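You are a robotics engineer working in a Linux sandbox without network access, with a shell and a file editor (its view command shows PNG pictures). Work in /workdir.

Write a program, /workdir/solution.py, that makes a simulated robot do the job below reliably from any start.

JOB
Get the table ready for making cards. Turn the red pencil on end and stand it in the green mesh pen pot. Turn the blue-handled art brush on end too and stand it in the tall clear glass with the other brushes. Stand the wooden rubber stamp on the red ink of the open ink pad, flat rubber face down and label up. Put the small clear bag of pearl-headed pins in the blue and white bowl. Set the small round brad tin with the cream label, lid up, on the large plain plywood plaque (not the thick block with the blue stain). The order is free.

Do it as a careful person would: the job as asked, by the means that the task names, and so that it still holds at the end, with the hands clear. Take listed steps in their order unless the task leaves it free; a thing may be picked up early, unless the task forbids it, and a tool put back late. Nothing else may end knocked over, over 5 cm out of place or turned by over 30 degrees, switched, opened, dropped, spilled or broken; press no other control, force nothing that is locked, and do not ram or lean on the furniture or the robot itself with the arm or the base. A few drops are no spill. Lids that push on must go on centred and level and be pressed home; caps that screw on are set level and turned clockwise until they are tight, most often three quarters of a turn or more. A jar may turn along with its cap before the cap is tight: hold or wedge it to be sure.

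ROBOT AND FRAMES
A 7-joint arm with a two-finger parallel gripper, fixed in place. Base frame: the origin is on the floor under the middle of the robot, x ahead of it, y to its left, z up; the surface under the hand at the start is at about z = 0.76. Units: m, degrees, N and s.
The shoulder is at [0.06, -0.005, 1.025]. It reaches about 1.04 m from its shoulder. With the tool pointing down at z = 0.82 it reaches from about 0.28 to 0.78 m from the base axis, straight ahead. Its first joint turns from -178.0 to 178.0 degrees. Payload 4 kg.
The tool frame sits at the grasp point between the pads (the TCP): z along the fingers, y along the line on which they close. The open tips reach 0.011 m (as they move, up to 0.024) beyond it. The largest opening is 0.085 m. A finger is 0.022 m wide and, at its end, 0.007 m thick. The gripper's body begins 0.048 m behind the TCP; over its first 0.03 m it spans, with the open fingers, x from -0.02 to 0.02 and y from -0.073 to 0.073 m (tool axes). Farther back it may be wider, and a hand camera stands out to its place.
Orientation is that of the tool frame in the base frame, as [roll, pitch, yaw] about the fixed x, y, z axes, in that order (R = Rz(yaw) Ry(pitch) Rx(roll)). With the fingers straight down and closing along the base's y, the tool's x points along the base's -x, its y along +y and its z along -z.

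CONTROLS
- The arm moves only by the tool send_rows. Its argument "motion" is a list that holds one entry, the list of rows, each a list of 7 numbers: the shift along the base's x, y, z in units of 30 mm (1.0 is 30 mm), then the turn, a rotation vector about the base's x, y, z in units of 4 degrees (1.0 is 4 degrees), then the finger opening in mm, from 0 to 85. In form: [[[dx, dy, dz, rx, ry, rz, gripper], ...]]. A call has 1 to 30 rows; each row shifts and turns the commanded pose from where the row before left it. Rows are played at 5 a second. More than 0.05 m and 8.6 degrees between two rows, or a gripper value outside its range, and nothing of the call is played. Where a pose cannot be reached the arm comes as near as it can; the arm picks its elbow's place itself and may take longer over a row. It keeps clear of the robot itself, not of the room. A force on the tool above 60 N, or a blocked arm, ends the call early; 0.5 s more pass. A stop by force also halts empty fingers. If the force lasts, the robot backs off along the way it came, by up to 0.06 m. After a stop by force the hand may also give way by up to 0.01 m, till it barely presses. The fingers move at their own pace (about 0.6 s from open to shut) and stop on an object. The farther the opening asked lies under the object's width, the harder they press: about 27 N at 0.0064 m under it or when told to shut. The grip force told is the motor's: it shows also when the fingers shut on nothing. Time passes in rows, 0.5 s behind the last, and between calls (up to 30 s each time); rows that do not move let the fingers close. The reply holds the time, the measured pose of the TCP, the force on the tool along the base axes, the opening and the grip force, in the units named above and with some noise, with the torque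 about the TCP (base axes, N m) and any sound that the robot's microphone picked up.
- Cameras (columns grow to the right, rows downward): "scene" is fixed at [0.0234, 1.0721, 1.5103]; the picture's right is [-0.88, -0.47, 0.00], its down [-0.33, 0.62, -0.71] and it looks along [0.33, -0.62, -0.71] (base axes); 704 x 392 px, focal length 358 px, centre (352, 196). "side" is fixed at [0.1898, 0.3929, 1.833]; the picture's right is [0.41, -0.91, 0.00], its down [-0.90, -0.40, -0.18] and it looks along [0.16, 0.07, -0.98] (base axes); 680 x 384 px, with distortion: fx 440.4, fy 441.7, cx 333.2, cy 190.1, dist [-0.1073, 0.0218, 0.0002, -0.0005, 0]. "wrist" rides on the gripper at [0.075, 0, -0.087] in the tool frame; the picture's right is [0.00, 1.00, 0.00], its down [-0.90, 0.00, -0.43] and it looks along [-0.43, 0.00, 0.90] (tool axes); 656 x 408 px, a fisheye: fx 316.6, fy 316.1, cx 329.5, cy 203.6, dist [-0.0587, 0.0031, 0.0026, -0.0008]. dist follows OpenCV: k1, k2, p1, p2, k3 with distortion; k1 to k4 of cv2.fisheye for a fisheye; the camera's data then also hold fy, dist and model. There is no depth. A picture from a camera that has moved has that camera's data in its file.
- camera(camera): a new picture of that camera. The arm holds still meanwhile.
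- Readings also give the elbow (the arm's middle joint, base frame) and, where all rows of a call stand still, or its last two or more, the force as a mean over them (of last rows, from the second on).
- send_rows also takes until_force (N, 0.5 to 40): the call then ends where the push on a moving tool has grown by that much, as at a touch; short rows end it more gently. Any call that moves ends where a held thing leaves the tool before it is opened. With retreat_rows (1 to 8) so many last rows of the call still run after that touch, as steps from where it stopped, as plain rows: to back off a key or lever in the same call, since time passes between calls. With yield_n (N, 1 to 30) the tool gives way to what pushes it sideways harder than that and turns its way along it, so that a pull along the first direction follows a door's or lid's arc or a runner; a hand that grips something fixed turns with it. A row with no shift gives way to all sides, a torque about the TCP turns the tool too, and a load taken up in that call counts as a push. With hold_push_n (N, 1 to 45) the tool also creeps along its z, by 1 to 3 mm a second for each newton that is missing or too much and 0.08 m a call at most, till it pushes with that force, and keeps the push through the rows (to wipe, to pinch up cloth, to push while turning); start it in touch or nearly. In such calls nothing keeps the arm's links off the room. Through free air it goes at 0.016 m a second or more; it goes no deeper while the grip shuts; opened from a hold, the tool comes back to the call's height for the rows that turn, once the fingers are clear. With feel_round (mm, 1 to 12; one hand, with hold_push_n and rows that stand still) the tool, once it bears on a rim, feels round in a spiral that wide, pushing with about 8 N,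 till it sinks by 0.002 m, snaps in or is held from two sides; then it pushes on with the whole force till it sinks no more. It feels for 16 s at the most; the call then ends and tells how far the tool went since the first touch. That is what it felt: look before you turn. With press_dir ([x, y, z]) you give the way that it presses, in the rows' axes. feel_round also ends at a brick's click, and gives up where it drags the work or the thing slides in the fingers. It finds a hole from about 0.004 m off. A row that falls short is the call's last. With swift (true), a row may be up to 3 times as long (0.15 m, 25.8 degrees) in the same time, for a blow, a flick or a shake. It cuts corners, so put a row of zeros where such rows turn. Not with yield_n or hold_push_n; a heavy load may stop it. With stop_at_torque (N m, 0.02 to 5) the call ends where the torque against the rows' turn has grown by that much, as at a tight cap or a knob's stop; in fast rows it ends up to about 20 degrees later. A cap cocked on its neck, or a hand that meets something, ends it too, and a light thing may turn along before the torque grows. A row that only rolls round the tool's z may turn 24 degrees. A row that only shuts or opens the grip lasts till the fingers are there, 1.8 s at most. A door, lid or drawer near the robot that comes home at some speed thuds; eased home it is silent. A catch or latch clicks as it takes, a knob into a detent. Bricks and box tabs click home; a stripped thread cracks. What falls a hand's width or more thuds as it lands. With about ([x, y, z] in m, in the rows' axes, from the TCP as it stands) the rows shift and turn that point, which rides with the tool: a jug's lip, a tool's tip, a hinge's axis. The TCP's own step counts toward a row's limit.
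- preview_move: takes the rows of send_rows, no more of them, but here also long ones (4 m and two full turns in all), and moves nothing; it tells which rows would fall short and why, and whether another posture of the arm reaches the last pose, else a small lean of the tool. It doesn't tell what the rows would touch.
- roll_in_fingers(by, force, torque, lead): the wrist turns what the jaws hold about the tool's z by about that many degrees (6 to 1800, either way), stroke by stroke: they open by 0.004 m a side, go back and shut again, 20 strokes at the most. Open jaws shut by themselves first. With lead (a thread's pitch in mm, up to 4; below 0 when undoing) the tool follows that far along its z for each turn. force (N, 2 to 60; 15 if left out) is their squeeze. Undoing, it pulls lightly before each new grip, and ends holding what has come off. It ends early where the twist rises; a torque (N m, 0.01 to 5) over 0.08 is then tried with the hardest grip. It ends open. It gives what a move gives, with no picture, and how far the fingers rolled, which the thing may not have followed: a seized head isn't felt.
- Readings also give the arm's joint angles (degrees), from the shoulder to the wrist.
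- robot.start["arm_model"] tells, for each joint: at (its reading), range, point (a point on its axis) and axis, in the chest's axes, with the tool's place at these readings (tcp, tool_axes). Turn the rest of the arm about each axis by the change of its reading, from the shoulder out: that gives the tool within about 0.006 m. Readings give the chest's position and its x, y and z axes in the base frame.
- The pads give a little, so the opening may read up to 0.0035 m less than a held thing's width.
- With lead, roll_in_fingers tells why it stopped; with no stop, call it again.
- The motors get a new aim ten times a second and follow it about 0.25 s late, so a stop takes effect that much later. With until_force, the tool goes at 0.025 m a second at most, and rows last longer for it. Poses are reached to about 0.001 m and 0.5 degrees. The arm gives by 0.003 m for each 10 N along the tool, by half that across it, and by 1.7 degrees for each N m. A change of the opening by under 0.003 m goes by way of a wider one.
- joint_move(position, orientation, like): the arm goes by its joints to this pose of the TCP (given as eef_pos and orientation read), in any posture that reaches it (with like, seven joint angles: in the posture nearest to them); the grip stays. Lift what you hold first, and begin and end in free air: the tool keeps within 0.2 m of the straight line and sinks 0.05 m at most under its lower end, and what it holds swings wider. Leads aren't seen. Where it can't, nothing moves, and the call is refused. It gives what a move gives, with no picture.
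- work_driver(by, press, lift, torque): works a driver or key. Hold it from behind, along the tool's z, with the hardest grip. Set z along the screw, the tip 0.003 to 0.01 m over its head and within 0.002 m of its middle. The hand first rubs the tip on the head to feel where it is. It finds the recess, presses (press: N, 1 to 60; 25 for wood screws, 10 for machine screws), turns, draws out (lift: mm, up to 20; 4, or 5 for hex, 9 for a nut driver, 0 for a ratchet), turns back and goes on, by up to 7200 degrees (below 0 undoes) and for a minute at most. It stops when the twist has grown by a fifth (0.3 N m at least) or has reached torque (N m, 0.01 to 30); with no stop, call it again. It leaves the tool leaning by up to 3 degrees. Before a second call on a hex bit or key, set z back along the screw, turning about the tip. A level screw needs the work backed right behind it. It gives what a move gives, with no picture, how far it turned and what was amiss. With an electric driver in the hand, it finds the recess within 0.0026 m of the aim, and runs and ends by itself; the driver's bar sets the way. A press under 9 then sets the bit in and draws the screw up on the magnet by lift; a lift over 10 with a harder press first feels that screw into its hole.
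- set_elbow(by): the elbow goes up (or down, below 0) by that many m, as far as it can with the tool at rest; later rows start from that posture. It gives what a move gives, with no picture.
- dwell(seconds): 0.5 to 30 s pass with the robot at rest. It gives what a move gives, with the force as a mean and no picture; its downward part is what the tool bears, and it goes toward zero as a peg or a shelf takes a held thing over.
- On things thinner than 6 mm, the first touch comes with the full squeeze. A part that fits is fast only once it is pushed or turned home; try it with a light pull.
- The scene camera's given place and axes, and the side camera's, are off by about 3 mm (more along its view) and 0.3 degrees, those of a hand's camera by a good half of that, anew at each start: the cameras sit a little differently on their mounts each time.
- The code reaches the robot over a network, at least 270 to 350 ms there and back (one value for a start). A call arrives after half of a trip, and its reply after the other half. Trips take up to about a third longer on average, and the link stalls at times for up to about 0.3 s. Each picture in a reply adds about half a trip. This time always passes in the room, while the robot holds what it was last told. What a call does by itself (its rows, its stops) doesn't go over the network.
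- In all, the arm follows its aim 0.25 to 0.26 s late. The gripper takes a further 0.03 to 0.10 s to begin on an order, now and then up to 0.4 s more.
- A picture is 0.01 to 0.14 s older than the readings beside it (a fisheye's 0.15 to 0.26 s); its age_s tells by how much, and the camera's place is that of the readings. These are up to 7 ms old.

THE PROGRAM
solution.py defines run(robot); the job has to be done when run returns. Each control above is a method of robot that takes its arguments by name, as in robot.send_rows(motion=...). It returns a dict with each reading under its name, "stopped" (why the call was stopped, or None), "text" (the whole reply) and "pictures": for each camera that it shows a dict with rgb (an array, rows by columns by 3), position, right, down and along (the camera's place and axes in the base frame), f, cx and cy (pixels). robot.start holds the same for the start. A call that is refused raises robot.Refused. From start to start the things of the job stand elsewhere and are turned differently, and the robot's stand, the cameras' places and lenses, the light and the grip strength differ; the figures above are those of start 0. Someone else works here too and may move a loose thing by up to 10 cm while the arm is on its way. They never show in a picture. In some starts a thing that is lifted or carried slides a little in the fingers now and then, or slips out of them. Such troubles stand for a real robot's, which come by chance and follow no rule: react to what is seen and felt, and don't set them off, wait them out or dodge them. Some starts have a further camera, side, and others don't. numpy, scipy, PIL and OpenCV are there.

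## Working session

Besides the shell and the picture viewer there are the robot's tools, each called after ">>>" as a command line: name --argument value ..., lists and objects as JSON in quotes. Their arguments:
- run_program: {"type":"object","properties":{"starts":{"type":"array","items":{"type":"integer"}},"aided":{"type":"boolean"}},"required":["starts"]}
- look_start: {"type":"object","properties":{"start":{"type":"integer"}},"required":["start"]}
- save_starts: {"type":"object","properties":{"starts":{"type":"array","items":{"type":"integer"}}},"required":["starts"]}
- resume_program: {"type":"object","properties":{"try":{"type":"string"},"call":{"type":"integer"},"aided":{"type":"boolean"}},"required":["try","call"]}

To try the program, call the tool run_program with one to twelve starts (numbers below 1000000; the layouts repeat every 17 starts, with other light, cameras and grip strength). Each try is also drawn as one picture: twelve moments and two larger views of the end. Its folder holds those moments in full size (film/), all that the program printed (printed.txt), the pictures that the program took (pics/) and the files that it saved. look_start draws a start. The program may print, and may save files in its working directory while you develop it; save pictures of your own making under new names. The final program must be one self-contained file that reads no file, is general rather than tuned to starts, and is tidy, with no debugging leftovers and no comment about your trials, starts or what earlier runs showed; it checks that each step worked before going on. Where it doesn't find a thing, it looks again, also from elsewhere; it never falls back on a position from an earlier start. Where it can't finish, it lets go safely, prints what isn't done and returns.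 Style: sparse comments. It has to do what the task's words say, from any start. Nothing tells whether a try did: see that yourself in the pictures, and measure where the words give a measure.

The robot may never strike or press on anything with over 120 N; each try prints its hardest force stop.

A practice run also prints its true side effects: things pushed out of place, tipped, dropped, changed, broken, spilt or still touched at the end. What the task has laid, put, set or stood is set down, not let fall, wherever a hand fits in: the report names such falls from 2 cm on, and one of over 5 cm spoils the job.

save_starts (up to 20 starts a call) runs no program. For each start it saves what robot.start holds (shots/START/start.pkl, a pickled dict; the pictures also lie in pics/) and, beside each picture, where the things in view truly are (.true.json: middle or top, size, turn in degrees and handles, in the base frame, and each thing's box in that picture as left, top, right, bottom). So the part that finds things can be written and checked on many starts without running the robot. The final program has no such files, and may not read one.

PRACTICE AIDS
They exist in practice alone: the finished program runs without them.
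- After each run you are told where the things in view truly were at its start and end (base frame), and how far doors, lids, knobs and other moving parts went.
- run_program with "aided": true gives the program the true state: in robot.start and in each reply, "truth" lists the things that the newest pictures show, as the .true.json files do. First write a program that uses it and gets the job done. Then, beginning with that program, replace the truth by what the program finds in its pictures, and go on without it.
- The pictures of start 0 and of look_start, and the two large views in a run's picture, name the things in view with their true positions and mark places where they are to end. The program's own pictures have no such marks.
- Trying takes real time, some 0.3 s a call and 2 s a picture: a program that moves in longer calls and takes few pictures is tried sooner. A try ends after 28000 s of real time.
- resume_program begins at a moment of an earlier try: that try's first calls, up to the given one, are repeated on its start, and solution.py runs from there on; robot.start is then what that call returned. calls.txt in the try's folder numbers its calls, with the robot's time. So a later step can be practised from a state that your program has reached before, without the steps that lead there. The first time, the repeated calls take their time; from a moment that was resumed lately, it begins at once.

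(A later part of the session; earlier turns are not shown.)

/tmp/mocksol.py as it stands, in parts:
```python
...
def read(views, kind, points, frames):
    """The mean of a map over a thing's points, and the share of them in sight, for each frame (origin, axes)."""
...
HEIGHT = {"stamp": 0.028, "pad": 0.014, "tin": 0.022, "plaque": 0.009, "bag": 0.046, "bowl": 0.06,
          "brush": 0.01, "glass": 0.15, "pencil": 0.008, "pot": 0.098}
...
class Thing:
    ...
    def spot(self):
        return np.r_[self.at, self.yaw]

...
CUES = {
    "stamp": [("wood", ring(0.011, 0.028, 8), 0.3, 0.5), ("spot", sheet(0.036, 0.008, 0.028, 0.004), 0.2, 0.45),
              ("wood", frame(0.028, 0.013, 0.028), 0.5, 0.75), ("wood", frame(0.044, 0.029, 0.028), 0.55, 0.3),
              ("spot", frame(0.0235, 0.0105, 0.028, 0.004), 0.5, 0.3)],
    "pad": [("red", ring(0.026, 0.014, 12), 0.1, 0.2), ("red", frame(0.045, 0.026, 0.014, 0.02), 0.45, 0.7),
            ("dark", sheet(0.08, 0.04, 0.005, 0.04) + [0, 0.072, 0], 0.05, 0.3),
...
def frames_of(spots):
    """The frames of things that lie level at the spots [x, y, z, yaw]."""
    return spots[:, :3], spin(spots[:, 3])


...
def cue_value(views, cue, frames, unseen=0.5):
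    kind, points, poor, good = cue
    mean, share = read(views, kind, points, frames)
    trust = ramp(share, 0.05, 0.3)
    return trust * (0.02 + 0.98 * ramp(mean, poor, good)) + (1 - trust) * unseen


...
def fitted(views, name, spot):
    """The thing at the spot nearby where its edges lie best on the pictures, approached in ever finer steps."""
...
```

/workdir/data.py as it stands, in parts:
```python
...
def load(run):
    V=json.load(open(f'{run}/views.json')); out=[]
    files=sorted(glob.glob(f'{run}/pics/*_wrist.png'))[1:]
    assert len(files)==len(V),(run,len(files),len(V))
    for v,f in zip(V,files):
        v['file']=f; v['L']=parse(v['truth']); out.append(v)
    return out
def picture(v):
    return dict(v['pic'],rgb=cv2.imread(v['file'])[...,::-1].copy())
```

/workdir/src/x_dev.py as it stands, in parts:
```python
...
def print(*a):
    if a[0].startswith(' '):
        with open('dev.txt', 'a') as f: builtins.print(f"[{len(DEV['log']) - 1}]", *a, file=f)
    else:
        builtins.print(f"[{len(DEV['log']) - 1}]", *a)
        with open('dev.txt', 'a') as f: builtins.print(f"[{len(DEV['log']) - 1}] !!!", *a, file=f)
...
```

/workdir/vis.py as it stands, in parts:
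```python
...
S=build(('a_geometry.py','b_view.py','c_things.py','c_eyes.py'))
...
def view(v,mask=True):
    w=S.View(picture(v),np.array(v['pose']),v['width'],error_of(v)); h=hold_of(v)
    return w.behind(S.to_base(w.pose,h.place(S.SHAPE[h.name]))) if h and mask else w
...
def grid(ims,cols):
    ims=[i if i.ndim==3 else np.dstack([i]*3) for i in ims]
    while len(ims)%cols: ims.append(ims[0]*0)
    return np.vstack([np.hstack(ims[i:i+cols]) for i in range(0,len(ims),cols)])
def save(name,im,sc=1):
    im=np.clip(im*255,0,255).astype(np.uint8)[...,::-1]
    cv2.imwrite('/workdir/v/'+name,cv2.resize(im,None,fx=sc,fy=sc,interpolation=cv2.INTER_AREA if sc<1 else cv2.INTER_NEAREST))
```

```bash
cd /workdir && cat src/f_job.py
```

```text
# ---------------------------------------------------------------- the job

# Two rounds of views over the whole table: the camera's x and y, its head and its tilt.
SURVEYS = [[viewpoint((x, y, 1.22), head, tilt) for x, y, head, tilt in views] for views in (
    ((0.33, 0.62, 90, 28), (0.38, 0.34, 90, 28), (0.4, 0.06, 90, 28), (0.42, -0.2, 70, 28), (0.62, 0.0, 20, 28),
     (0.56, 0.36, 40, 28)),
    ((0.42, 0.66, 55, 35), (0.22, 0.56, 70, 20), (0.5, 0.46, 40, 38), (0.38, 0.24, 35, 14), (0.58, 0.18, 20, 38),
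     (0.46, -0.08, 0, 18)))]


class Hand:
    """Gets the hand, with what it holds, about the table and has it look at things."""

    def __init__(self, robot):
        self.pilot = Pilot(robot)
        self.eyes = Eyes(robot, self.pilot)
        self.things = self.eyes.things
        self.hold = None
        self.far = 0.6
        self.surveys = cycle(SURVEYS)

    def obstacles(self, *but):
        return Obstacles(thing for name, thing in self.things.items() if name not in but)

    def room(self):
        hold = self.hold
        balls = np.vstack([hand_balls(hold.width), hold.balls()]) if hold else hand_balls(self.pilot.aim)
        return Room(balls, self.obstacles(hold and hold.name), self.far)

    def go_straight(self, goal, then):
        pilot = self.pilot
        routes = self.room().routes(pilot.pose, pilot.near(goal))
        if not routes:
            return False
        wholes = [route + [np.r_[p[:3], route[-1][3] + wrap(p[3] - route[-1][3]), p[4:]] for p in then] for route in routes]
        asked = Counter()
        for i in np.argsort(pilot.arm.room_along(pilot.q, wholes) < 0, kind="stable"):
            way = round(routes[i][-1][3])
            asked[way] += 1
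            if asked[way] <= 3 and pilot.reaches(wholes[i][1:]):
                pilot.follow(sampled(routes[i], *((0.03, 6.0) if self.hold else (0.045, 8.0))))
                return True
        return False

    def go_by_swing(self, goal, then):
        pilot = self.pilot
        for leave, legs in islice(self.room().swings(pilot.arm, pilot.pose, pilot.q, goal, then), 6):
            if pilot.reaches([pilot.near(leave)]):
                pilot.move(leave)
                print('     swing', len(legs))  # dev
                if pilot.jump(*legs[0]):
                    if not all(pilot.jump(*leg) for leg in legs[1:]):
                        raise FellShort("a change of posture was refused")
                    pilot.move(goal)
                    return True
                if np.linalg.norm(pilot.pose[:3] - leave[:3]) > 0.01:
                    break
        return False

    def reach(self, options):
        """Goes clear of all known things to the start of the best option that the arm gets to; returns that option."""
        choices = []
        for option in options:
            if option.cost < options[0].cost + 3 and all(
                    np.abs(wrap(option.poses[0, 3:] - other.poses[0, 3:])).max() > 20 for other in choices):
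                choices.append(option)
        for _ in range(3):
            with suppress(FellShort):
                for go, option in product((self.go_straight, self.go_by_swing), choices[:4]):
                    if go(option.poses[0], option.poses[1:]):
                        return option
        raise NoWay("the arm finds no clear way")

    def rate(self, options, name, target=None, hold=None):
        """Keeps the options that are in reach and leave the hand room, the best first."""
        if not options:
            return []
        arm = self.pilot.arm
        _, postures, rooms = arm.postures(np.swapaxes([option.poses for option in options], 0, 1))
        others = self.obstacles(name, target)
        own = Obstacles([self.things[target]] if target in ("bowl", "glass", "pot") else [])
        kept = []
        for option, room, forearm in zip(options, rooms, arm.forearm(postures)):
            if room < 3:
                continue
            balls, hover = hand_balls(option.opening), option.poses[:1]
            gap = min(clearance(option.poses, balls, others).min(), others.gaps(forearm).min() - 0.06)
            if hold:
                gap = min(gap, clearance(hover, hold.balls(), others)[0], lowest(hover, hold.balls())[0] - TABLE)
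            if gap < 0.002:
                continue
            close = clearance(sampled(option.poses, 0.02), balls, own).min() if own.trees else 1.0
            if own.trees and name in LENGTH and hold:
                close = min(close, clearance(sampled(option.poses[:3], 0.01), hold.balls(), own).min() + 0.004)
            beyond = max(0, to_base(option.poses[-1], balls[:, :3])[:, 0].max() - self.far)
            cost = max(0, 15 - room) / 6 + 130 * max(0, 0.02 - gap) + 200 * max(0, 0.015 - close) + 10 * beyond
            if close > -0.01:
                kept.append(replace(option, cost=option.cost + cost))
        return sorted(kept, key=lambda option: option.cost)

    def check_hold(self):
        """Notes where the held thing has slipped out of the fingers, if it has."""
        hold = self.hold
        if hold and self.pilot.width < 0.0025:
            place, matrix = hold.frame(self.pilot.pose)
            self.things[hold.name] = Thing(hold.name, np.r_[place[:2], TABLE], bearing(matrix[:, 0]))
            self.hold = None
            raise Trouble(f"the {hold.name} has slipped out of the fingers")

    def look(self):
        """A picture, and the same without what the held thing hides."""
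        self.check_hold()
        view = self.eyes.look()
        return view, view.behind(self.hold.points(self.pilot.pose)) if self.hold else view

    def look_from(self, options):
        option = self.reach(options)
        if not self.hold and self.pilot.width < OPEN - 0.004:
            self.pilot.fingers(OPEN)
        return option, self.look()[1]

    def survey(self, names):
        """Looks over the whole table for the things, a second time from elsewhere for those not found."""
        for poses in islice(self.surveys, 2):
            views = []
            for pose in poses:
                options = [Option(shifted(pose, rise * UP)[None], OPEN, 10 * rise) for rise in (0, 0.06, 0.12)]
                with suppress(NoWay):
                    views.append(self.look_from(self.rate(options, self.hold and self.hold.name, hold=self.hold)
                                                or options[:not self.hold])[1])
            first = views and self.eyes.unfit is None
            if first:
                self.eyes.calibrate(views)
            names = [name for name in names if not (views and self.eyes.find(name, views))]
            self.far = max([self.far] + [thing.at[0] for thing in self.things.values()])
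            if first:
                self.eyes.chart(views)
            if not names:
                return
        raise Trouble(f"not found: {', '.join(names)}")

    def inspect(self, name, count=1):
        """Finds a thing from close by, trying other sides and then the whole table; returns `count` views of it."""
        held, lost = self.hold and self.hold.name, name not in self.things
        for _ in range(3):
            if lost:
                self.survey([name])
            tall = self.obstacles(*(other for other in self.things if other == name or HEIGHT[other] < 0.05))
            options, views, moved = self.rate(viewpoints(self.things[name], tall), held, hold=self.hold), [], None
            while options and len(views) < 3 and moved is None:
                chosen, view = self.look_from(options)
                self.eyes.watch(view, name, held)
                views.append(view)
                options = [option for option in options
                           if np.linalg.norm(to_base(option.poses[0], CAMERA[None])[0, :2] - view.position[:2]) > 0.08]
                if len(views) >= count or not options:
                    moved = self.eyes.refresh(name, views[-count:])
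            lost = moved is None
            if not lost and np.linalg.norm(self.things[name].at - view.position) < 0.6 and moved < 0.04:
                return views[-count:]
        raise Trouble(f"the {name} cannot be made out")


class Job(Hand):
    """Takes each thing, brings it to its place and checks that it is there."""

    def __init__(self, robot):
        super().__init__(robot)
        self.trusting = False

    def ways_to_place(self, hold):
        target = self.things[PLACE[hold.name]]
        return self.rate(placings(hold, target), hold.name, target.name, hold)

    def best_grip(self, thing, onward):
        """The grip that serves best both for taking the thing and for placing it; `onward` keeps the placing costs."""
        best, seat = None, PLACE[thing.name] if thing.at[2] > TABLE + 0.004 else None
        for grip in self.rate(grips(thing), thing.name, seat):
            if best and grip.cost > best.cost:
                break
            kind = (round(grip.poses[-1, 4]), grip.width)
            if kind not in onward:
                ways = self.ways_to_place(Hold.taking(thing, grip.poses[-1], grip.width))
                onward[kind] = ways[0].cost if ways else np.inf
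            if grip.cost + onward[kind] < (best.cost if best else np.inf):
                best = replace(grip, cost=grip.cost + onward[kind])
        return best

    def confirm(self, name, view, slack):
        """Checks that the view shows the thing where it was thought to be, and the others too."""
        moved = self.eyes.refresh(name, [view])
        others = self.eyes.watch(view, name, self.hold and self.hold.name)
        if moved is None and not self.trusting and not self.eyes.hidden(name, view):
            raise Trouble(f"the {name} is not seen where it was")
        if others or (moved or 0) > slack:
            raise Trouble("things have been moved")

    def take(self, name, grip):
        pilot, planned = self.pilot, Hold.taking(self.things[name], grip.poses[-1], grip.width)
        askew = self.things[name].yaw - grip.poses[-1, 3]
        pilot.aim = grip.opening
        self.reach([grip])
        self.confirm(name, self.look()[1], 0.02)
        pose = planned.pose_for(np.zeros(3), self.things[name].at, spin(self.things[name].yaw))
        try:
            pilot.move(above(pose, 0.035, 0.035))
            if pilot.feel(above(pose, 0.012, 0.012), 6.0):
                raise Trouble(f"the fingers met something over the {name}")
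            self.confirm(name, self.look()[1], 0.012)
            if name in LENGTH:
                if (pilot.land(pose, 3.0) or 0) > 0.005:
                    raise Trouble(f"the fingers met something beside the {name}")
                pilot.move(shifted(pilot.pose, 0.0008 * UP))
            elif pilot.feel(pose, 6.0) and pilot.pose[2] > pose[2] + 0.005:
                raise Trouble(f"the fingers met something beside the {name}")
            self.confirm(name, self.look()[1], 0.012)
            pilot.fingers(0.0, 4)
            print('     width', name, pilot.width, pilot.force, 'tilt', pilot.pose[4].round(1))  # dev
            if abs(pilot.width - grip.width) > (0.02 if name == "bag" else 0.005):
                raise Trouble(f"the fingers missed the {name}")
        except Trouble:
            pilot.fingers(grip.opening, 2)
            pilot.move(above(pilot.pose, 0.015, 0.03), above(pilot.pose), step=0.015)
            raise
        # The closing pads have turned the thing parallel to them and centred it.
        self.hold = Hold.taking(replace(self.things[name], yaw=pilot.pose[3] + askew), pilot.pose, grip.width)
        self.hold.at[1] = planned.at[1]
        pilot.move(shifted(pilot.pose, 0.012 * UP), step=0.006)
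        pilot.move(shifted(pilot.pose, 0.04 * UP), step=0.015)
        self.check_hold()

    def aligned(self, way):
        """The way, corrected by a new look at the place and at how a rod sits in the fingers."""
        hold, (whole, rest) = self.hold, self.look()
        target = self.things[PLACE[hold.name]]
        if hold.name in LENGTH:
            foot = to_base(whole.pose, hold.place(foot_of(hold)[None]))[0]
            if Obstacles([target]).gaps(line(whole.position, foot)).min() > 0.01:
                self.hold = regripped(whole, hold)
                rest = whole.behind(self.hold.points(whole.pose))
        self.confirm(target.name, rest, 0.018)
        if np.linalg.norm(self.hold.points(way.poses[0]) - hold.points(way.poses[0]), axis=1).max() > 0.02:
            raise Trouble(f"the {hold.name} has slid in the fingers")
        poses = [self.hold.pose_for(np.zeros(3), *hold.frame(pose)) for pose in way.poses]
        return replace(way, poses=shifted(poses, self.things[target.name].at - target.at))

    def release(self, opening):
        hold = self.hold
        place, matrix = hold.frame(self.pilot.pose)
        self.pilot.fingers(opening, 4)
        self.things[hold.name], self.hold = Thing(hold.name, place, bearing(matrix[:, 0])), None
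        self.things[hold.name].at[2] = self.eyes.seated(hold.name, np.r_[place[:2], TABLE, 0][None])[0, 2]

    def set_down(self, way, on_target=False):
        pilot, name = self.pilot, self.hold.name
        if on_target:
            way = self.aligned(way)
            pilot.move(way.poses[0])
        try:
            early = pilot.feel(way.poses[1], 4.0)
            if on_target and not early:
                way = self.aligned(way)
                pilot.move(way.poses[1])
            height = pilot.land(way.poses[2], 3.0)
            print('     landed', name, height)  # dev
            if height is None or height > 0.02:
                raise Trouble(f"the {name} did not come to rest where it should")
            if on_target:
                self.confirm(PLACE[name], self.look()[1], 0.012)
            self.check_hold()
        except Trouble:
            pilot.move(shifted(pilot.pose, (way.poses[0, 2] - pilot.pose[2]) * UP), step=0.015)
            raise
        self.release(way.opening)
        pilot.move(above(pilot.pose, 0.01, 0.02), above(pilot.pose, 0.04, 0.07), step=0.015)

    def stand(self, way):
        pilot, name = self.pilot, self.hold.name
        way = self.aligned(way)
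        try:
            for stage in (1, 2):
                pilot.move(way.poses[stage], step=0.015)
                way = self.aligned(way)
            pilot.move(way.poses[2])
            if pilot.feel(way.poses[3], 2.5):
                raise Trouble(f"the {name} met something at the mouth of the {PLACE[name]}")
            way = self.aligned(way)
            height = pilot.land(way.poses[4], 2.5)
            print('     landed', name, height)  # dev
            if height is None or height > 0.02:
                raise Trouble(f"the {name} did not come to rest in the {PLACE[name]}")
            self.confirm(PLACE[name], self.look()[1], 0.012)
        except Trouble:
            pilot.move(shifted(pilot.pose, max(0, way.poses[2, 2] - pilot.pose[2]) * UP), way.poses[1], step=0.012)
            raise
        holder = self.things[PLACE[name]]
        holder.contents = np.vstack([holder.contents, self.hold.points(pilot.pose) - holder.at])
        self.release(way.opening)
        del self.things[name]
        with suppress(FellShort):
            pilot.move(shifted(pilot.pose, 0.07 * UP), step=0.01)

    def study(self, target):
        """Looks at a thing's place from close by; for the glass, also at where the brushes stand in it."""
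        views = self.inspect(target, 3 if target == "glass" else 1)
        if target == "glass":
            self.things[target].contents = brushes_in(views, self.things[target])

    def deliver(self, name):
        """Brings the held thing to its place, and finds that place anew if it is not as expected."""
        for tries in range(4):
            self.trusting = tries > 1
            way = self.reach(self.ways_to_place(self.hold))
            print('   way', way.poses[-1].round(3), round(way.cost, 2), np.degrees(self.pilot.q).round())  # dev
            try:
                return self.stand(way) if name in LENGTH else self.set_down(way, on_target=True)
            except Trouble as trouble:
                if not self.hold:
                    raise
                print(f"{name}: {trouble}")
                self.pilot.fingers(0.0)
                self.check_hold()
                self.study(PLACE[name])
        raise Trouble(f"the {name} could not be put in its place")

    def free_spots(self, thing):
        """The thing at other spots and turns where the table is bare, with their costs, the nearest first."""
        others, spots = self.obstacles(thing.name), []
        for dx, dy, turn in product(np.linspace(-0.24, 0.24, 9), np.linspace(-0.24, 0.24, 9), range(-180, 180, 30)):
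            moved = replace(thing, at=np.r_[thing.at[:2] + [dx, dy], TABLE], yaw=thing.yaw + turn)
            if moved.at[0] < self.far - 0.08 and self.eyes.bare(moved) and others.gaps(moved.points()).min() > 0.03:
                spots.append((4 * np.hypot(dx, dy) + abs(turn) / 200, moved))
        return sorted(spots, key=lambda spot: spot[0])

    def shift(self, name, limit, onward):
        """Lays a thing down on a free spot, if taking it from there costs less than `limit` in all."""
        thing, best = self.things[name], None
        firsts = self.rate(grips(thing, flat=True), name)[:5]
        for cost, moved in self.free_spots(thing)[:250 * bool(firsts)]:
            if best and cost + firsts[0].cost + min(onward.values()) > limit - 0.3:
                break
            second = self.best_grip(moved, onward)
            for first in firsts:
                if second and cost + first.cost + second.cost < limit:
                    hold = Hold.taking(thing, first.poses[-1], first.width)
                    ways = self.rate(settings(hold, moved.at, [moved.yaw], cost + first.cost + second.cost), name, hold=hold)
                    if ways and ways[0].cost < limit:
                        best, limit = (first, moved), ways[0].cost
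        if best:
            first, moved = best
            print('   shift', name, round(limit, 2), (moved.spot() - thing.spot()).round(3), round(first.cost, 2))  # dev
            self.take(name, first)
            self.set_down(self.reach(settings(self.hold, moved.at, [moved.yaw])))
        return best is not None

    def put_back(self):
        """Sets the held thing down where it was taken or on a bare spot; failing that, right below the hand."""
        thing = self.things[self.hold.name]
        spots = [(0.0, thing)] + self.free_spots(thing)[:60]
        with suppress(Trouble):
            ways = [way for cost, spot in spots for way in settings(self.hold, spot.at, [spot.yaw], cost)]
            self.set_down(self.reach(self.rate(ways, thing.name, hold=self.hold)))
        if self.hold:
            with suppress(Trouble):
                self.pilot.feel(np.r_[self.pilot.pose[:2], TABLE, self.pilot.pose[3:]], 3.0)
            self.release(min(OPEN, self.hold.width + 0.016))
            self.pilot.move(above(self.pilot.pose))

    def recover(self):
        """Gets the hand empty after a step that went wrong."""
        with suppress(Trouble):
            if self.hold:
                self.pilot.fingers(0.0)
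                self.check_hold()
                self.put_back()

    def bring(self, name):
        if name == "brush" or PLACE[name] not in self.things:
            self.study(PLACE[name])
        self.inspect(name)
        onward = {}
        grip = self.best_grip(self.things[name], onward)
        fair = 5.0 if name == "bag" else 3.5
        if (grip is None or grip.cost > fair) and self.shift(name, grip.cost - 0.5 if grip else np.inf, onward):
            self.inspect(name)
            grip = self.best_grip(self.things[name], onward)
        if grip is None:
            raise NoWay(f"there is no room to take the {name} and bring it to its place")
        print('   grip', name, grip.poses[-1].round(3), round(grip.cost, 2), self.pilot.time)  # dev
        self.take(name, grip)
        self.deliver(name)

    def in_place(self, name):
        thing, target = self.things.get(name), self.things.get(PLACE[name])
        if thing and target and np.linalg.norm(thing.at - target.at) > 0.1:
            return False
        views = self.inspect(PLACE[name])
        if name in ("stamp", "tin"):
            if name not in self.things or self.eyes.refresh(name, views) is None:
                self.inspect(name)
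            return self.eyes.rests_on(name)
        return self.eyes.shows_inside(name, views) or self.eyes.shows_inside(name, self.inspect(PLACE[name], 2)[1:])

    def settle(self, name):
        """Works at a thing till it is seen in its place, and tells whether it is."""
        for tries in range(7):
            self.trusting = tries > 2
            try:
                if self.in_place(name):
                    return True
                if tries < 6:
                    self.bring(name)
            except Trouble as trouble:
                print(f"{name}: {trouble}")
                self.recover()
        return False


def run(robot):
    job = Job(robot)
    dev_start(job)  # dev
    with suppress(Trouble):
        job.survey(list(CUES))
    for name in PLACE:
        job.settle(name)
    left = [name for name in reversed(PLACE) if not job.settle(name)]
    with suppress(Trouble):
        job.pilot.move(shifted(job.pilot.pose, 0.05 * UP))
    for name in left:
        print(f"Not done: the {name} is not in its place at the {PLACE[name]}.")
    if not left:
        print("All five things are in their places.")
```

```bash
cd /workdir && cat runs/013_start221/dev.txt | cut -c1-220 | head -120; cat t14.py vis.py data.py ev.py
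```

```text
[5]      camera [-2.6 -1.1  0.5] 0.48
[5]      find stamp ([0.513, 0.316, 0.76, 95.073], 1.0, 1.0, 1.05)
[5]      find pad ([0.744, 0.424, 0.76, 189.873], 1.0, 1.0, 1.1)
[5]      find plaque ([0.226, 0.766, 0.76, 171.258], 1.0, 1.0, 0.49)
[5]      find tin ([0.605, 0.572, 0.76, 0.0], 1.0, 1.0, 0.71)
[5]      find bag ([0.429, 0.625, 0.76, 256.531], 1.0, 1.0, 2.32)
[5]      find bowl ([0.379, 0.755, 0.76, 0.0], 1.0, 1.0, 0.43)
[5]      find pot ([0.458, 0.439, 0.76, 0.0], 1.0, 1.0, 0.77)
[5]      find glass ([0.624, 0.221, 0.76, 0.0], 1.0, 1.0, 0.52)
[5]      find brush ([0.363, 0.278, 0.76, 52.764], 1.0, 1.0, 2.06)
[5]      find pencil ([0.324, 0.492, 0.76, 103.666], 1.0, 1.0, 2.19)
[6]      refresh stamp ([0.513, 0.316, 0.76, 95.566], 1.0, 1.0, 1.69, 0.7)
[6]    grip stamp [  0.512   0.32    0.793 275.566  22.      0.   ] 1.36 55.2
[7]      refresh stamp ([0.514, 0.316, 0.76, 95.073], 1.0, 1.0, 1.71, 1.8)
[8]      refresh stamp ([0.515, 0.316, 0.76, 95.566], 1.0, 1.0, 1.68, 0.3)
[9]      refresh stamp ([0.514, 0.316, 0.76, 95.73], 1.0, 1.0, 1.68, 0.4)
[9]      width stamp 0.032 [ 0.1 -0.1  2.1] tilt 21.9
[9]    way [ 0.74   0.423  0.808  9.873 21.9    0.4  ] 0.52 [ 56.  65.  61.  50. -51.  64.  -4.]
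[10]      refresh pad ([0.745, 0.424, 0.76, 190.062], 1.0, 0.46, 1.67, 0.4)
[11]      refresh pad ([0.744, 0.426, 0.76, 189.778], 1.0, 0.36, 1.56, 1.4)
[11]      feel: stopped in row 7: the force on the tool changed by as much as was asked; the commanded pose now lies on the row's line, as far along as the tool got [ 0.0007 -0.0005  0.0143] [-0.5  1.3 -0.2]
[11]      landed stamp 0.00030685270490948824
[12]      refresh pad ([0.747, 0.425, 0.76, 190.44], 1.0, 0.46, 1.38, 3.1)
[13]      refresh pad ([0.745, 0.424, 0.76, 189.778], 1.0, 1.0, 1.59, 2.3)
[13]      refresh stamp ([0.744, 0.426, 0.774, -169.333], 1.0, 1.0, 1.65, 1.1)
[13]      offsets stamp [0.0314 0.0183]
[14]      refresh tin ([0.606, 0.573, 0.76, 0.0], 1.0, 1.0, 0.97, 1.4)
[14]    grip tin [ 0.605  0.572  0.784 46.393 22.     0.   ] 0.18 112.8
[15]      refresh tin ([0.606, 0.572, 0.76, 0.0], 1.0, 1.0, 0.9, 0.7)
[16]      refresh tin ([0.606, 0.573, 0.76, 0.0], 1.0, 1.0, 0.62, 0.3)
[17]      refresh tin None
[17] !!! tin: the tin is not seen where it was
[18]      refresh tin ([0.606, 0.572, 0.76, 0.0], 1.0, 1.0, 0.94, 0.4)
[18]    grip tin [ 0.605  0.571  0.784 46.368 22.     0.   ] 0.18 131.7
[19]      refresh tin ([0.606, 0.573, 0.76, 0.0], 1.0, 1.0, 1.01, 0.5)
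[20]      refresh tin ([0.606, 0.573, 0.76, 0.0], 1.0, 1.0, 0.61, 0.3)
[21]      refresh tin None
[21] !!! tin: the tin is not seen where it was
[22]      refresh tin ([0.605, 0.572, 0.76, 0.0], 1.0, 1.0, 0.97, 0.5)
[22]    grip tin [ 0.605  0.571  0.784 46.374 22.     0.   ] 0.18 150.8
[23]      refresh tin ([0.605, 0.573, 0.76, 0.0], 1.0, 1.0, 0.96, 0.7)
[24]      refresh tin ([0.606, 0.573, 0.76, 0.0], 1.0, 1.0, 0.63, 0.7)
[25]      refresh tin None
[25] !!! tin: the tin is not seen where it was
[26]      refresh tin ([0.606, 0.572, 0.76, 0.0], 1.0, 1.0, 0.96, 1.0)
[26]    grip tin [ 0.605  0.571  0.784 46.338 22.     0.   ] 0.18 170.0
[27]      refresh tin ([0.606, 0.573, 0.76, 0.0], 1.0, 1.0, 0.94, 0.8)
[28]      refresh tin ([0.606, 0.573, 0.76, 0.0], 1.0, 1.0, 0.58, 0.0)
[29]      refresh tin None
[29]      width tin 0.0721 [-0.1  1.3  0.1] tilt 22.0
[29]    way [ 0.226  0.764  0.793 77.777 22.    -0.2  ] 0.0 [ 94.  58.  41.  61. -44.  52.  24.]
[30]      refresh plaque ([0.227, 0.766, 0.76, -8.978], 1.0, 0.57, 0.78, 0.8)
[31]      refresh plaque ([0.227, 0.767, 0.76, 170.783], 1.0, 0.35, 0.89, 0.5)
[31]      feel: stopped in row 8: the force on the tool changed by as much as was asked; the commanded pose now lies on the row's line, as far along as the tool got [ 0.0003 -0.0001  0.0138] [0.  0.2 1.3]
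[31]      landed tin -0.00019966060855591827
[32]      refresh plaque ([0.227, 0.767, 0.76, 171.101], 1.0, 0.38, 0.89, 0.6)
[33]      refresh plaque ([0.227, 0.768, 0.76, 171.337], 1.0, 0.72, 0.66, 0.9)
[33]      refresh tin ([0.226, 0.767, 0.769, 31.462], 1.0, 1.0, 0.41, 0.8)
[33]      offsets tin [0.0365 0.037 ]
[34]      refresh bag ([0.429, 0.625, 0.76, 260.781], 1.0, 1.0, 2.78, 0.5)
[34]    grip bag [  0.44    0.623   0.791 350.781  15.      0.   ] 3.48 217.7
[35]      refresh bag ([0.429, 0.626, 0.76, 261.313], 1.0, 1.0, 2.68, 0.5)
[36]      refresh bag ([0.426, 0.625, 0.76, 256.266], 1.0, 1.0, 2.38, 3.0)
[37]      refresh bag ([0.428, 0.626, 0.76, 261.609], 1.0, 1.0, 2.27, 1.9)
[37]      width bag 0.061 [-0.1  0.1  0.1] tilt 14.8
[37]    way [ 0.381  0.76   0.82  67.106 26.8   -0.1  ] 1.93 [ 79.  63.  39.  43. -42.  56.  16.]
[38]      refresh bowl ([0.378, 0.755, 0.76, 0.0], 1.0, 0.46, 0.99, 1.0)
[39]      refresh bowl ([0.378, 0.755, 0.76, 0.0], 1.0, 0.61, 0.73, 0.3)
[39]      feel: stopped in row 8: the force on the tool changed by as much as was asked; the commanded pose now lies on the row's line, as far along as the tool got [0.0018 0.0009 0.0125] [-0.4  1.  -1. ]
[39]      landed bag -0.0014646410486590655
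[40]      refresh bowl ([0.378, 0.755, 0.76, 0.0], 1.0, 0.45, 1.0, 0.2)
[41]      refresh bowl ([0.378, 0.755, 0.76, 0.0], 1.0, 1.0, 0.91, 0.2)
[41]      filled 0.44
[44]      refresh glass ([0.624, 0.221, 0.76, 0.0], 1.0, 1.0, 0.61, 0.4)
[44]      heads [[-0.028, -0.009, 0.22], [-0.028, 0.007, 0.22], [-0.002, -0.037, 0.22]]
[45]      refresh brush ([0.364, 0.279, 0.76, 52.0], 1.0, 1.0, 2.68, 1.9)
[45]    shift brush 4.78 [ 0.  0.  0. 60.] 0.0
[46]      refresh brush ([0.364, 0.278, 0.76, 52.0], 1.0, 1.0, 2.78, 1.4)
[47]      refresh brush ([0.363, 0.277, 0.76, 52.357], 1.0, 1.0, 2.71, 0.8)
[47]      feel: stopped in row 9: the force on the tool changed by as much as was asked; the commanded pose now lies on the row's line, as far along as the tool got [ 0.0005 -0.0007  0.012 ] [0.6 1.1 1.2]
[48]      refresh brush ([0.363, 0.277, 0.76, 52.204], 1.0, 1.0, 2.65, 0.3)
[48]      width brush 0.0088 [-0.5  0.7 -0.5] tilt 0.2
[48]      feel: stopped in row 6: the force on the tool changed by as much as was asked; the commanded pose now lies on the row's line, as far along as the tool got [ 0.0005 -0.0001  0.0139] [-0.7  0.9 -0.2]
[48]      landed brush -9.999999999998899e-05
[49]      refresh brush ([0.363, 0.282, 0.76, 113.069], 1.0, 1.0, 2.75, 3.5)
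[49]    grip brush [  0.33    0.358   0.784 293.069  55.      0.   ] 3.83 336.5
[50]      refresh brush ([0.367, 0.281, 0.76, 112.509], 1.0, 1.0, 2.65, 4.7)
[51]      refresh brush ([0.367, 0.28, 0.76, 112.102], 1.0, 1.0, 2.69, 0.8)
[51]      feel: stopped in row 9: the force on the tool changed by as much as was asked; the commanded pose now lies on the row's line, as far along as the tool got [-0.0009  0.0011  0.0124] [-1.  -0.2  0.5]
[52]      refresh brush ([0.366, 0.28, 0.76, 112.509], 1.0, 1.0, 2.22, 0.8)
[52]      width brush 0.0068 [-0.3  0.1 -0.3] tilt 55.0
[52]    way [  0.637   0.249   0.968 117.041 -35.428   5.874] 3.75 [ 66.  22.  24.  76.  25.  73. 104.]
[53]      brush slide 0.0 -1.5 2.4 1.99
[53]      refresh glass ([0.624, 0.22, 0.76, 0.0], 1.0, 0.67, 0.64, 0.8)
[54]      brush slide 0.001 0.0 2.5 2.4
[54]      refresh glass ([0.625, 0.22, 0.76, 0.0], 1.0, 0.7, 0.76, 0.4)
[55]      refresh glass ([0.625, 0.22, 0.76, 0.0], 1.0, 0.72, 0.77, 0.2)
[56]      refresh glass ([0.625, 0.221, 0.76, 0.0], 1.0, 0.81, 0.77, 0.3)
[56]      feel: stopped in row 7: the force on the tool changed by as much as was asked; the commanded pose now lies on the row's line, as far along as the tool got [0.0004 0.0009 0.0147] [ 0.6 -0.6  1.6]
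[56]      landed brush 0.0007030774839187348
[57]      refresh glass ([0.625, 0.22, 0.76, 0.0], 1.0, 0.81, 0.7, 0.6)
[58]      refresh glass ([0.624, 0.221, 0.76, 0.0], 1.0, 1.0, 0.7, 1.8)
[58]      standing brush 0.48 [[0.01, 0.016, 0.013], [0.021, 0.013, 0.238]]
[59]      refresh pencil ([0.324, 0.492, 0.76, 103.466], 1.0, 1.0, 2.83, 0.8)
[59]    grip pencil [  0.339   0.429   0.786 103.466  48.      0.   ] 1.06 411.0
[60]      refresh pencil ([0.324, 0.492, 0.76, 103.732], 1.0, 1.0, 2.77, 0.8)
[61]      refresh pencil ([0.324, 0.492, 0.76, 103.532], 1.0, 1.0, 2.73, 0.0)
[61]      feel: stopped in row 9: the force on the tool changed by as much as was asked; the commanded pose now lies on the row's line, as far along as the tool got [0.0002 0.0003 0.0124] [-0.1 -0.5 -0.2]
[62]      refresh pencil ([0.324, 0.492, 0.76, 103.734], 1.0, 1.0, 2.65, 0.2)
[62]      width pencil 0.0077 [ 0.7  0.3 -1. ] tilt 48.1
[62]    way [   0.468    0.451    0.916 -132.184  -36.189    0.4  ] 0.03 [ -9.  37. -88. 112.  80.  48. 112.]
[63]      pencil slide -0.003 -0.5 2.81 2.22
[63]      refresh pot ([0.46, 0.439, 0.76, 0.0], 1.0, 0.89, 1.23, 1.5)
[64]      pencil slide 0.0 0.5 2.82 2.79
[64]      refresh pot ([0.46, 0.439, 0.76, 0.0], 1.0, 0.56, 1.76, 0.3)
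[65]      pencil slide 0.0 0.0 2.8 2.8
[65]      refresh pot ([0.46, 0.439, 0.76, 0.0], 1.0, 0.58, 1.73, 0.7)
[66]      refresh pot ([0.46, 0.439, 0.76, 0.0], 1.0, 0.89, 1.03, 0.5)
[66]      feel: stopped in row 7: the force on the tool changed by as much as was asked; the commanded pose now lies on the row's line, as far along as the tool got [0.0001 0.0011 0.0155] [0.3 0.  0.3]
[66]      landed pencil 0.0015449759987486988
from vis import *
def cues(w,name,spot):
    fr=S.frames_of(spot[None]); return [(c[0],round(float(S.read([w],c[0],c[1],fr)[0][0]),2),round(float(S.cue_value([w],c,fr)[0]),2)) for c in S.CUES[name][1:]]
for run,idx,name in (('012_start204',(24,28,32),'tin'),('010_start38',(18,),'tin'),('012_start219',(64,65,69,77,78),'pencil')):
    V=load(f'runs/{run}')
    for i in idx:
        v=V[i]; w=view(v); t=v['L'][name]; sp=np.array([t[0],t[1],t[3]-S.HEIGHT[name]/2,t[2]]); f=S.fitted([w],name,sp)
        print(run,i,name,v['tag'],f.spot()-sp,round(float(f.score),2),round(float(f.seen),2),round(float(f.sharp),2),cues(w,name,f.spot()))
ims=[]
v=load('runs/012_start219')[78]; w=view(v); im=picture(v)['rgb']/255.; t=v['L']['pencil']; T=S.Thing('pencil',np.array([t[0],t[1],.76]),t[2])
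for x in (-.086,-.079,-.062,.072,.086):
    p=w.project(T.place(np.array([[x,0,.004]])))[0]; cv2.line(im,(int(p[0])+12,int(p[1])),(int(p[0])+22,int(p[1])),(0,1,0),1)
ims=[im[:,260:400],w.maps['red'][:,260:400],w.maps['lacquer'][:,260:400]]
v=load('runs/010_start38')[18]; w=view(v); ims+=[picture(v)['rgb'][:,260:400]/255.,w.maps['cream'][:,260:400]]
save('a.png',grid(ims,5),2)
import sys,importlib,glob
from data import *
def build(files=('a_geometry.py','b_view.py','c_things.py')):
    open('/tmp/vsol.py','w').write(''.join(open('/workdir/src/'+f).read() for f in files if os.path.exists('/workdir/src/'+f)))
    sys.path.insert(0,'/tmp'); return importlib.import_module('vsol')
S=build(('a_geometry.py','b_view.py','c_things.py','c_eyes.py'))
np.set_printoptions(suppress=True,precision=4,linewidth=220)
def hold_of(v):
    h=v.get('hold'); return h and S.Hold(h['name'],np.array(h['at']),np.array(h['matrix']),0)
import io,contextlib
ERR={}
def error_of(v):
    run=os.path.dirname(os.path.dirname(v['file']))
    if run not in ERR:
        V=[S.View(picture(u),np.array(u['pose']),u['width'],np.zeros(3)) for u in load(run) if u['width']>.084 and not u.get('hold') and u['pose'][2]>.95][:6]
        with contextlib.redirect_stdout(io.StringIO()): ERR[run]=S.camera_error(V) if len(V)>2 else np.zeros(3)
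    return ERR[run]
def view(v,mask=True):
    w=S.View(picture(v),np.array(v['pose']),v['width'],error_of(v)); h=hold_of(v)
    return w.behind(S.to_base(w.pose,h.place(S.SHAPE[h.name]))) if h and mask else w
def runs(): return sorted(glob.glob('/workdir/runs/01[01]_*'))
def grid(ims,cols):
    ims=[i if i.ndim==3 else np.dstack([i]*3) for i in ims]
    while len(ims)%cols: ims.append(ims[0]*0)
    return np.vstack([np.hstack(ims[i:i+cols]) for i in range(0,len(ims),cols)])
def save(name,im,sc=1):
    im=np.clip(im*255,0,255).astype(np.uint8)[...,::-1]
    cv2.imwrite('/workdir/v/'+name,cv2.resize(im,None,fx=sc,fy=sc,interpolation=cv2.INTER_AREA if sc<1 else cv2.INTER_NEAREST))
import json,glob,numpy as np,cv2,os
from layouts import NAMES,parse
def load(run):
    V=json.load(open(f'{run}/views.json')); out=[]
    files=sorted(glob.glob(f'{run}/pics/*_wrist.png'))[1:]
    assert len(files)==len(V),(run,len(files),len(V))
    for v,f in zip(V,files):
        v['file']=f; v['L']=parse(v['truth']); out.append(v)
    return out
def picture(v):
    return dict(v['pic'],rgb=cv2.imread(v['file'])[...,::-1].copy())
# truth changes over the logged views
import sys,json,numpy as np
from layouts import NAMES
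np.set_printoptions(suppress=True,precision=3,linewidth=200)
for r in sys.argv[1:]:
    V=json.load(open(f'runs/{r}/views.json')); last={}; print(r)
    for i,v in enumerate(V):
        up=sorted([(*t['centre'],t['tilt'],t['yaw']) for t in v['truth'] if t['name']=='art brush' and t['tilt']>40 and t['centre'][2]<.9 and t['centre'][2]>.87])
        cur={t['name']:np.r_[t.get('centre',t.get('top')),t.get('tilt',0),t.get('yaw',0)] for t in v['truth'] if t['name'] in NAMES and not(t['name']=='art brush' and t['tilt']>40) and not (t['name']=='ink pad' and 'top' not in t)}
        if len(up)>=3: cur['standing']=np.array(up)
        for n,c in cur.items():
            held=v['hold'] and v['hold']['name'] in n
            if n in last and not held:
                j,o=last[n]
                if o.shape!=c.shape or np.abs(o-c)[...,:3].max()>.003 or np.abs(o-c)[...,3].max()>3: print(f'  {j}->{i} t={v["time"]} {v["tag"]} {n}',o.tolist() if n!='standing' else '',c.tolist())
            if held: last.pop(n,None)
            else: last[n]=(i,c)
```

```bash
cd /workdir && export OMP_NUM_THREADS=1 OPENBLAS_NUM_THREADS=1 && cat > t27.py <<'E'
from vis import *
def cues(w,name,spot):
    fr=S.frames_of(spot[None]); return [(c[0],round(float(S.read([w],c[0],c[1],fr)[0][0]),2),round(float(S.read([w],c[0],c[1],fr)[1][0]),2),round(float(S.cue_value([w],c,fr)[0]),2)) for c in S.CUES[name][1:]]
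ims=[]
for run,idx,name in (('013_start221',(17,),'tin'),('013_start225',(9,),'stamp'),('013_start229',(8,),'stamp'),('013_start232',(60,),'pencil')):
    V=load(f'runs/{run}')
    for i in idx:
        v=V[i]; w=view(v); t=v['L'][name]; sp=np.array([t[0],t[1],t[3]-S.HEIGHT[name]/2,t[2]]); sp=np.array(v['things'][name]); f=S.fitted([w],name,sp)
        print(run,i,name,v['tag'],f.spot()-sp,round(float(f.score),2),round(float(f.seen),2),round(float(f.sharp),2),cues(w,name,f.spot()))
        print('   truth',t, sp)
        ims.append(picture(v)['rgb']/255.)
save('a.png',grid(ims,2),1)
E
python3 t27.py
```

```text
013_start221 17 tin look/take/bring [0.0003 0.     0.     0.    ] 0.02 1.0 0.39 [('label', 0.24, 1.0, 0.02), ('wood', 0.0, 1.0, 1.0), ('line', 0.0, 1.0, 1.0), ('print', 0.29, 1.0, 1.0), ('red', 0.05, 1.0, 1.0), ('spot', 0.16, 1.0, 1.0)]
   truth (0.606, 0.572, -138.0, 0.769, 0) [0.6058 0.5726 0.76   0.    ]
013_start225 9 stamp look/take/bring [-0.0004  0.0008  0.     -1.8066] 0.01 1.0 0.52 [('spot', 0.43, 1.0, 0.93), ('wood', 0.34, 1.0, 0.02), ('wood', 0.0, 0.75, 1.0), ('spot', 0.32, 1.0, 0.89)]
   truth (0.47, 0.22, -90.0, 0.774, 0) [ 0.4698  0.2215  0.76   90.3285]
013_start229 8 stamp look/take/bring [0.0017 0.0014 0.     3.449 ] 0.0 1.0 0.08 [('spot', 0.04, 1.0, 0.02), ('wood', 0.17, 1.0, 0.02), ('wood', 0.09, 0.93, 1.0), ('spot', 0.04, 1.0, 1.0)]
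   truth (0.46, 0.154, 97.0, 0.774, 0) [ 0.4796  0.1062  0.76   93.7775]
013_start232 60 pencil look/take/shift [ 0.0003  0.0004  0.     -0.4664] 0.01 1.0 2.58 [('red', 0.94, 1.0, 1.0), ('red', 0.8, 1.0, 1.0), ('red', 0.82, 1.0, 1.0), ('red', 0.0, 1.0, 1.0), ('red', 0.0, 1.0, 1.0), ('red', 0.0, 1.0, 1.0), ('red', 0.0, 1.0, 0.02), ('red', 0.0, 0.0, 0.5)]
   truth (0.293, 0.147, -3.0, 0.764, 9) [  0.2924   0.1475   0.76   357.    ]
```

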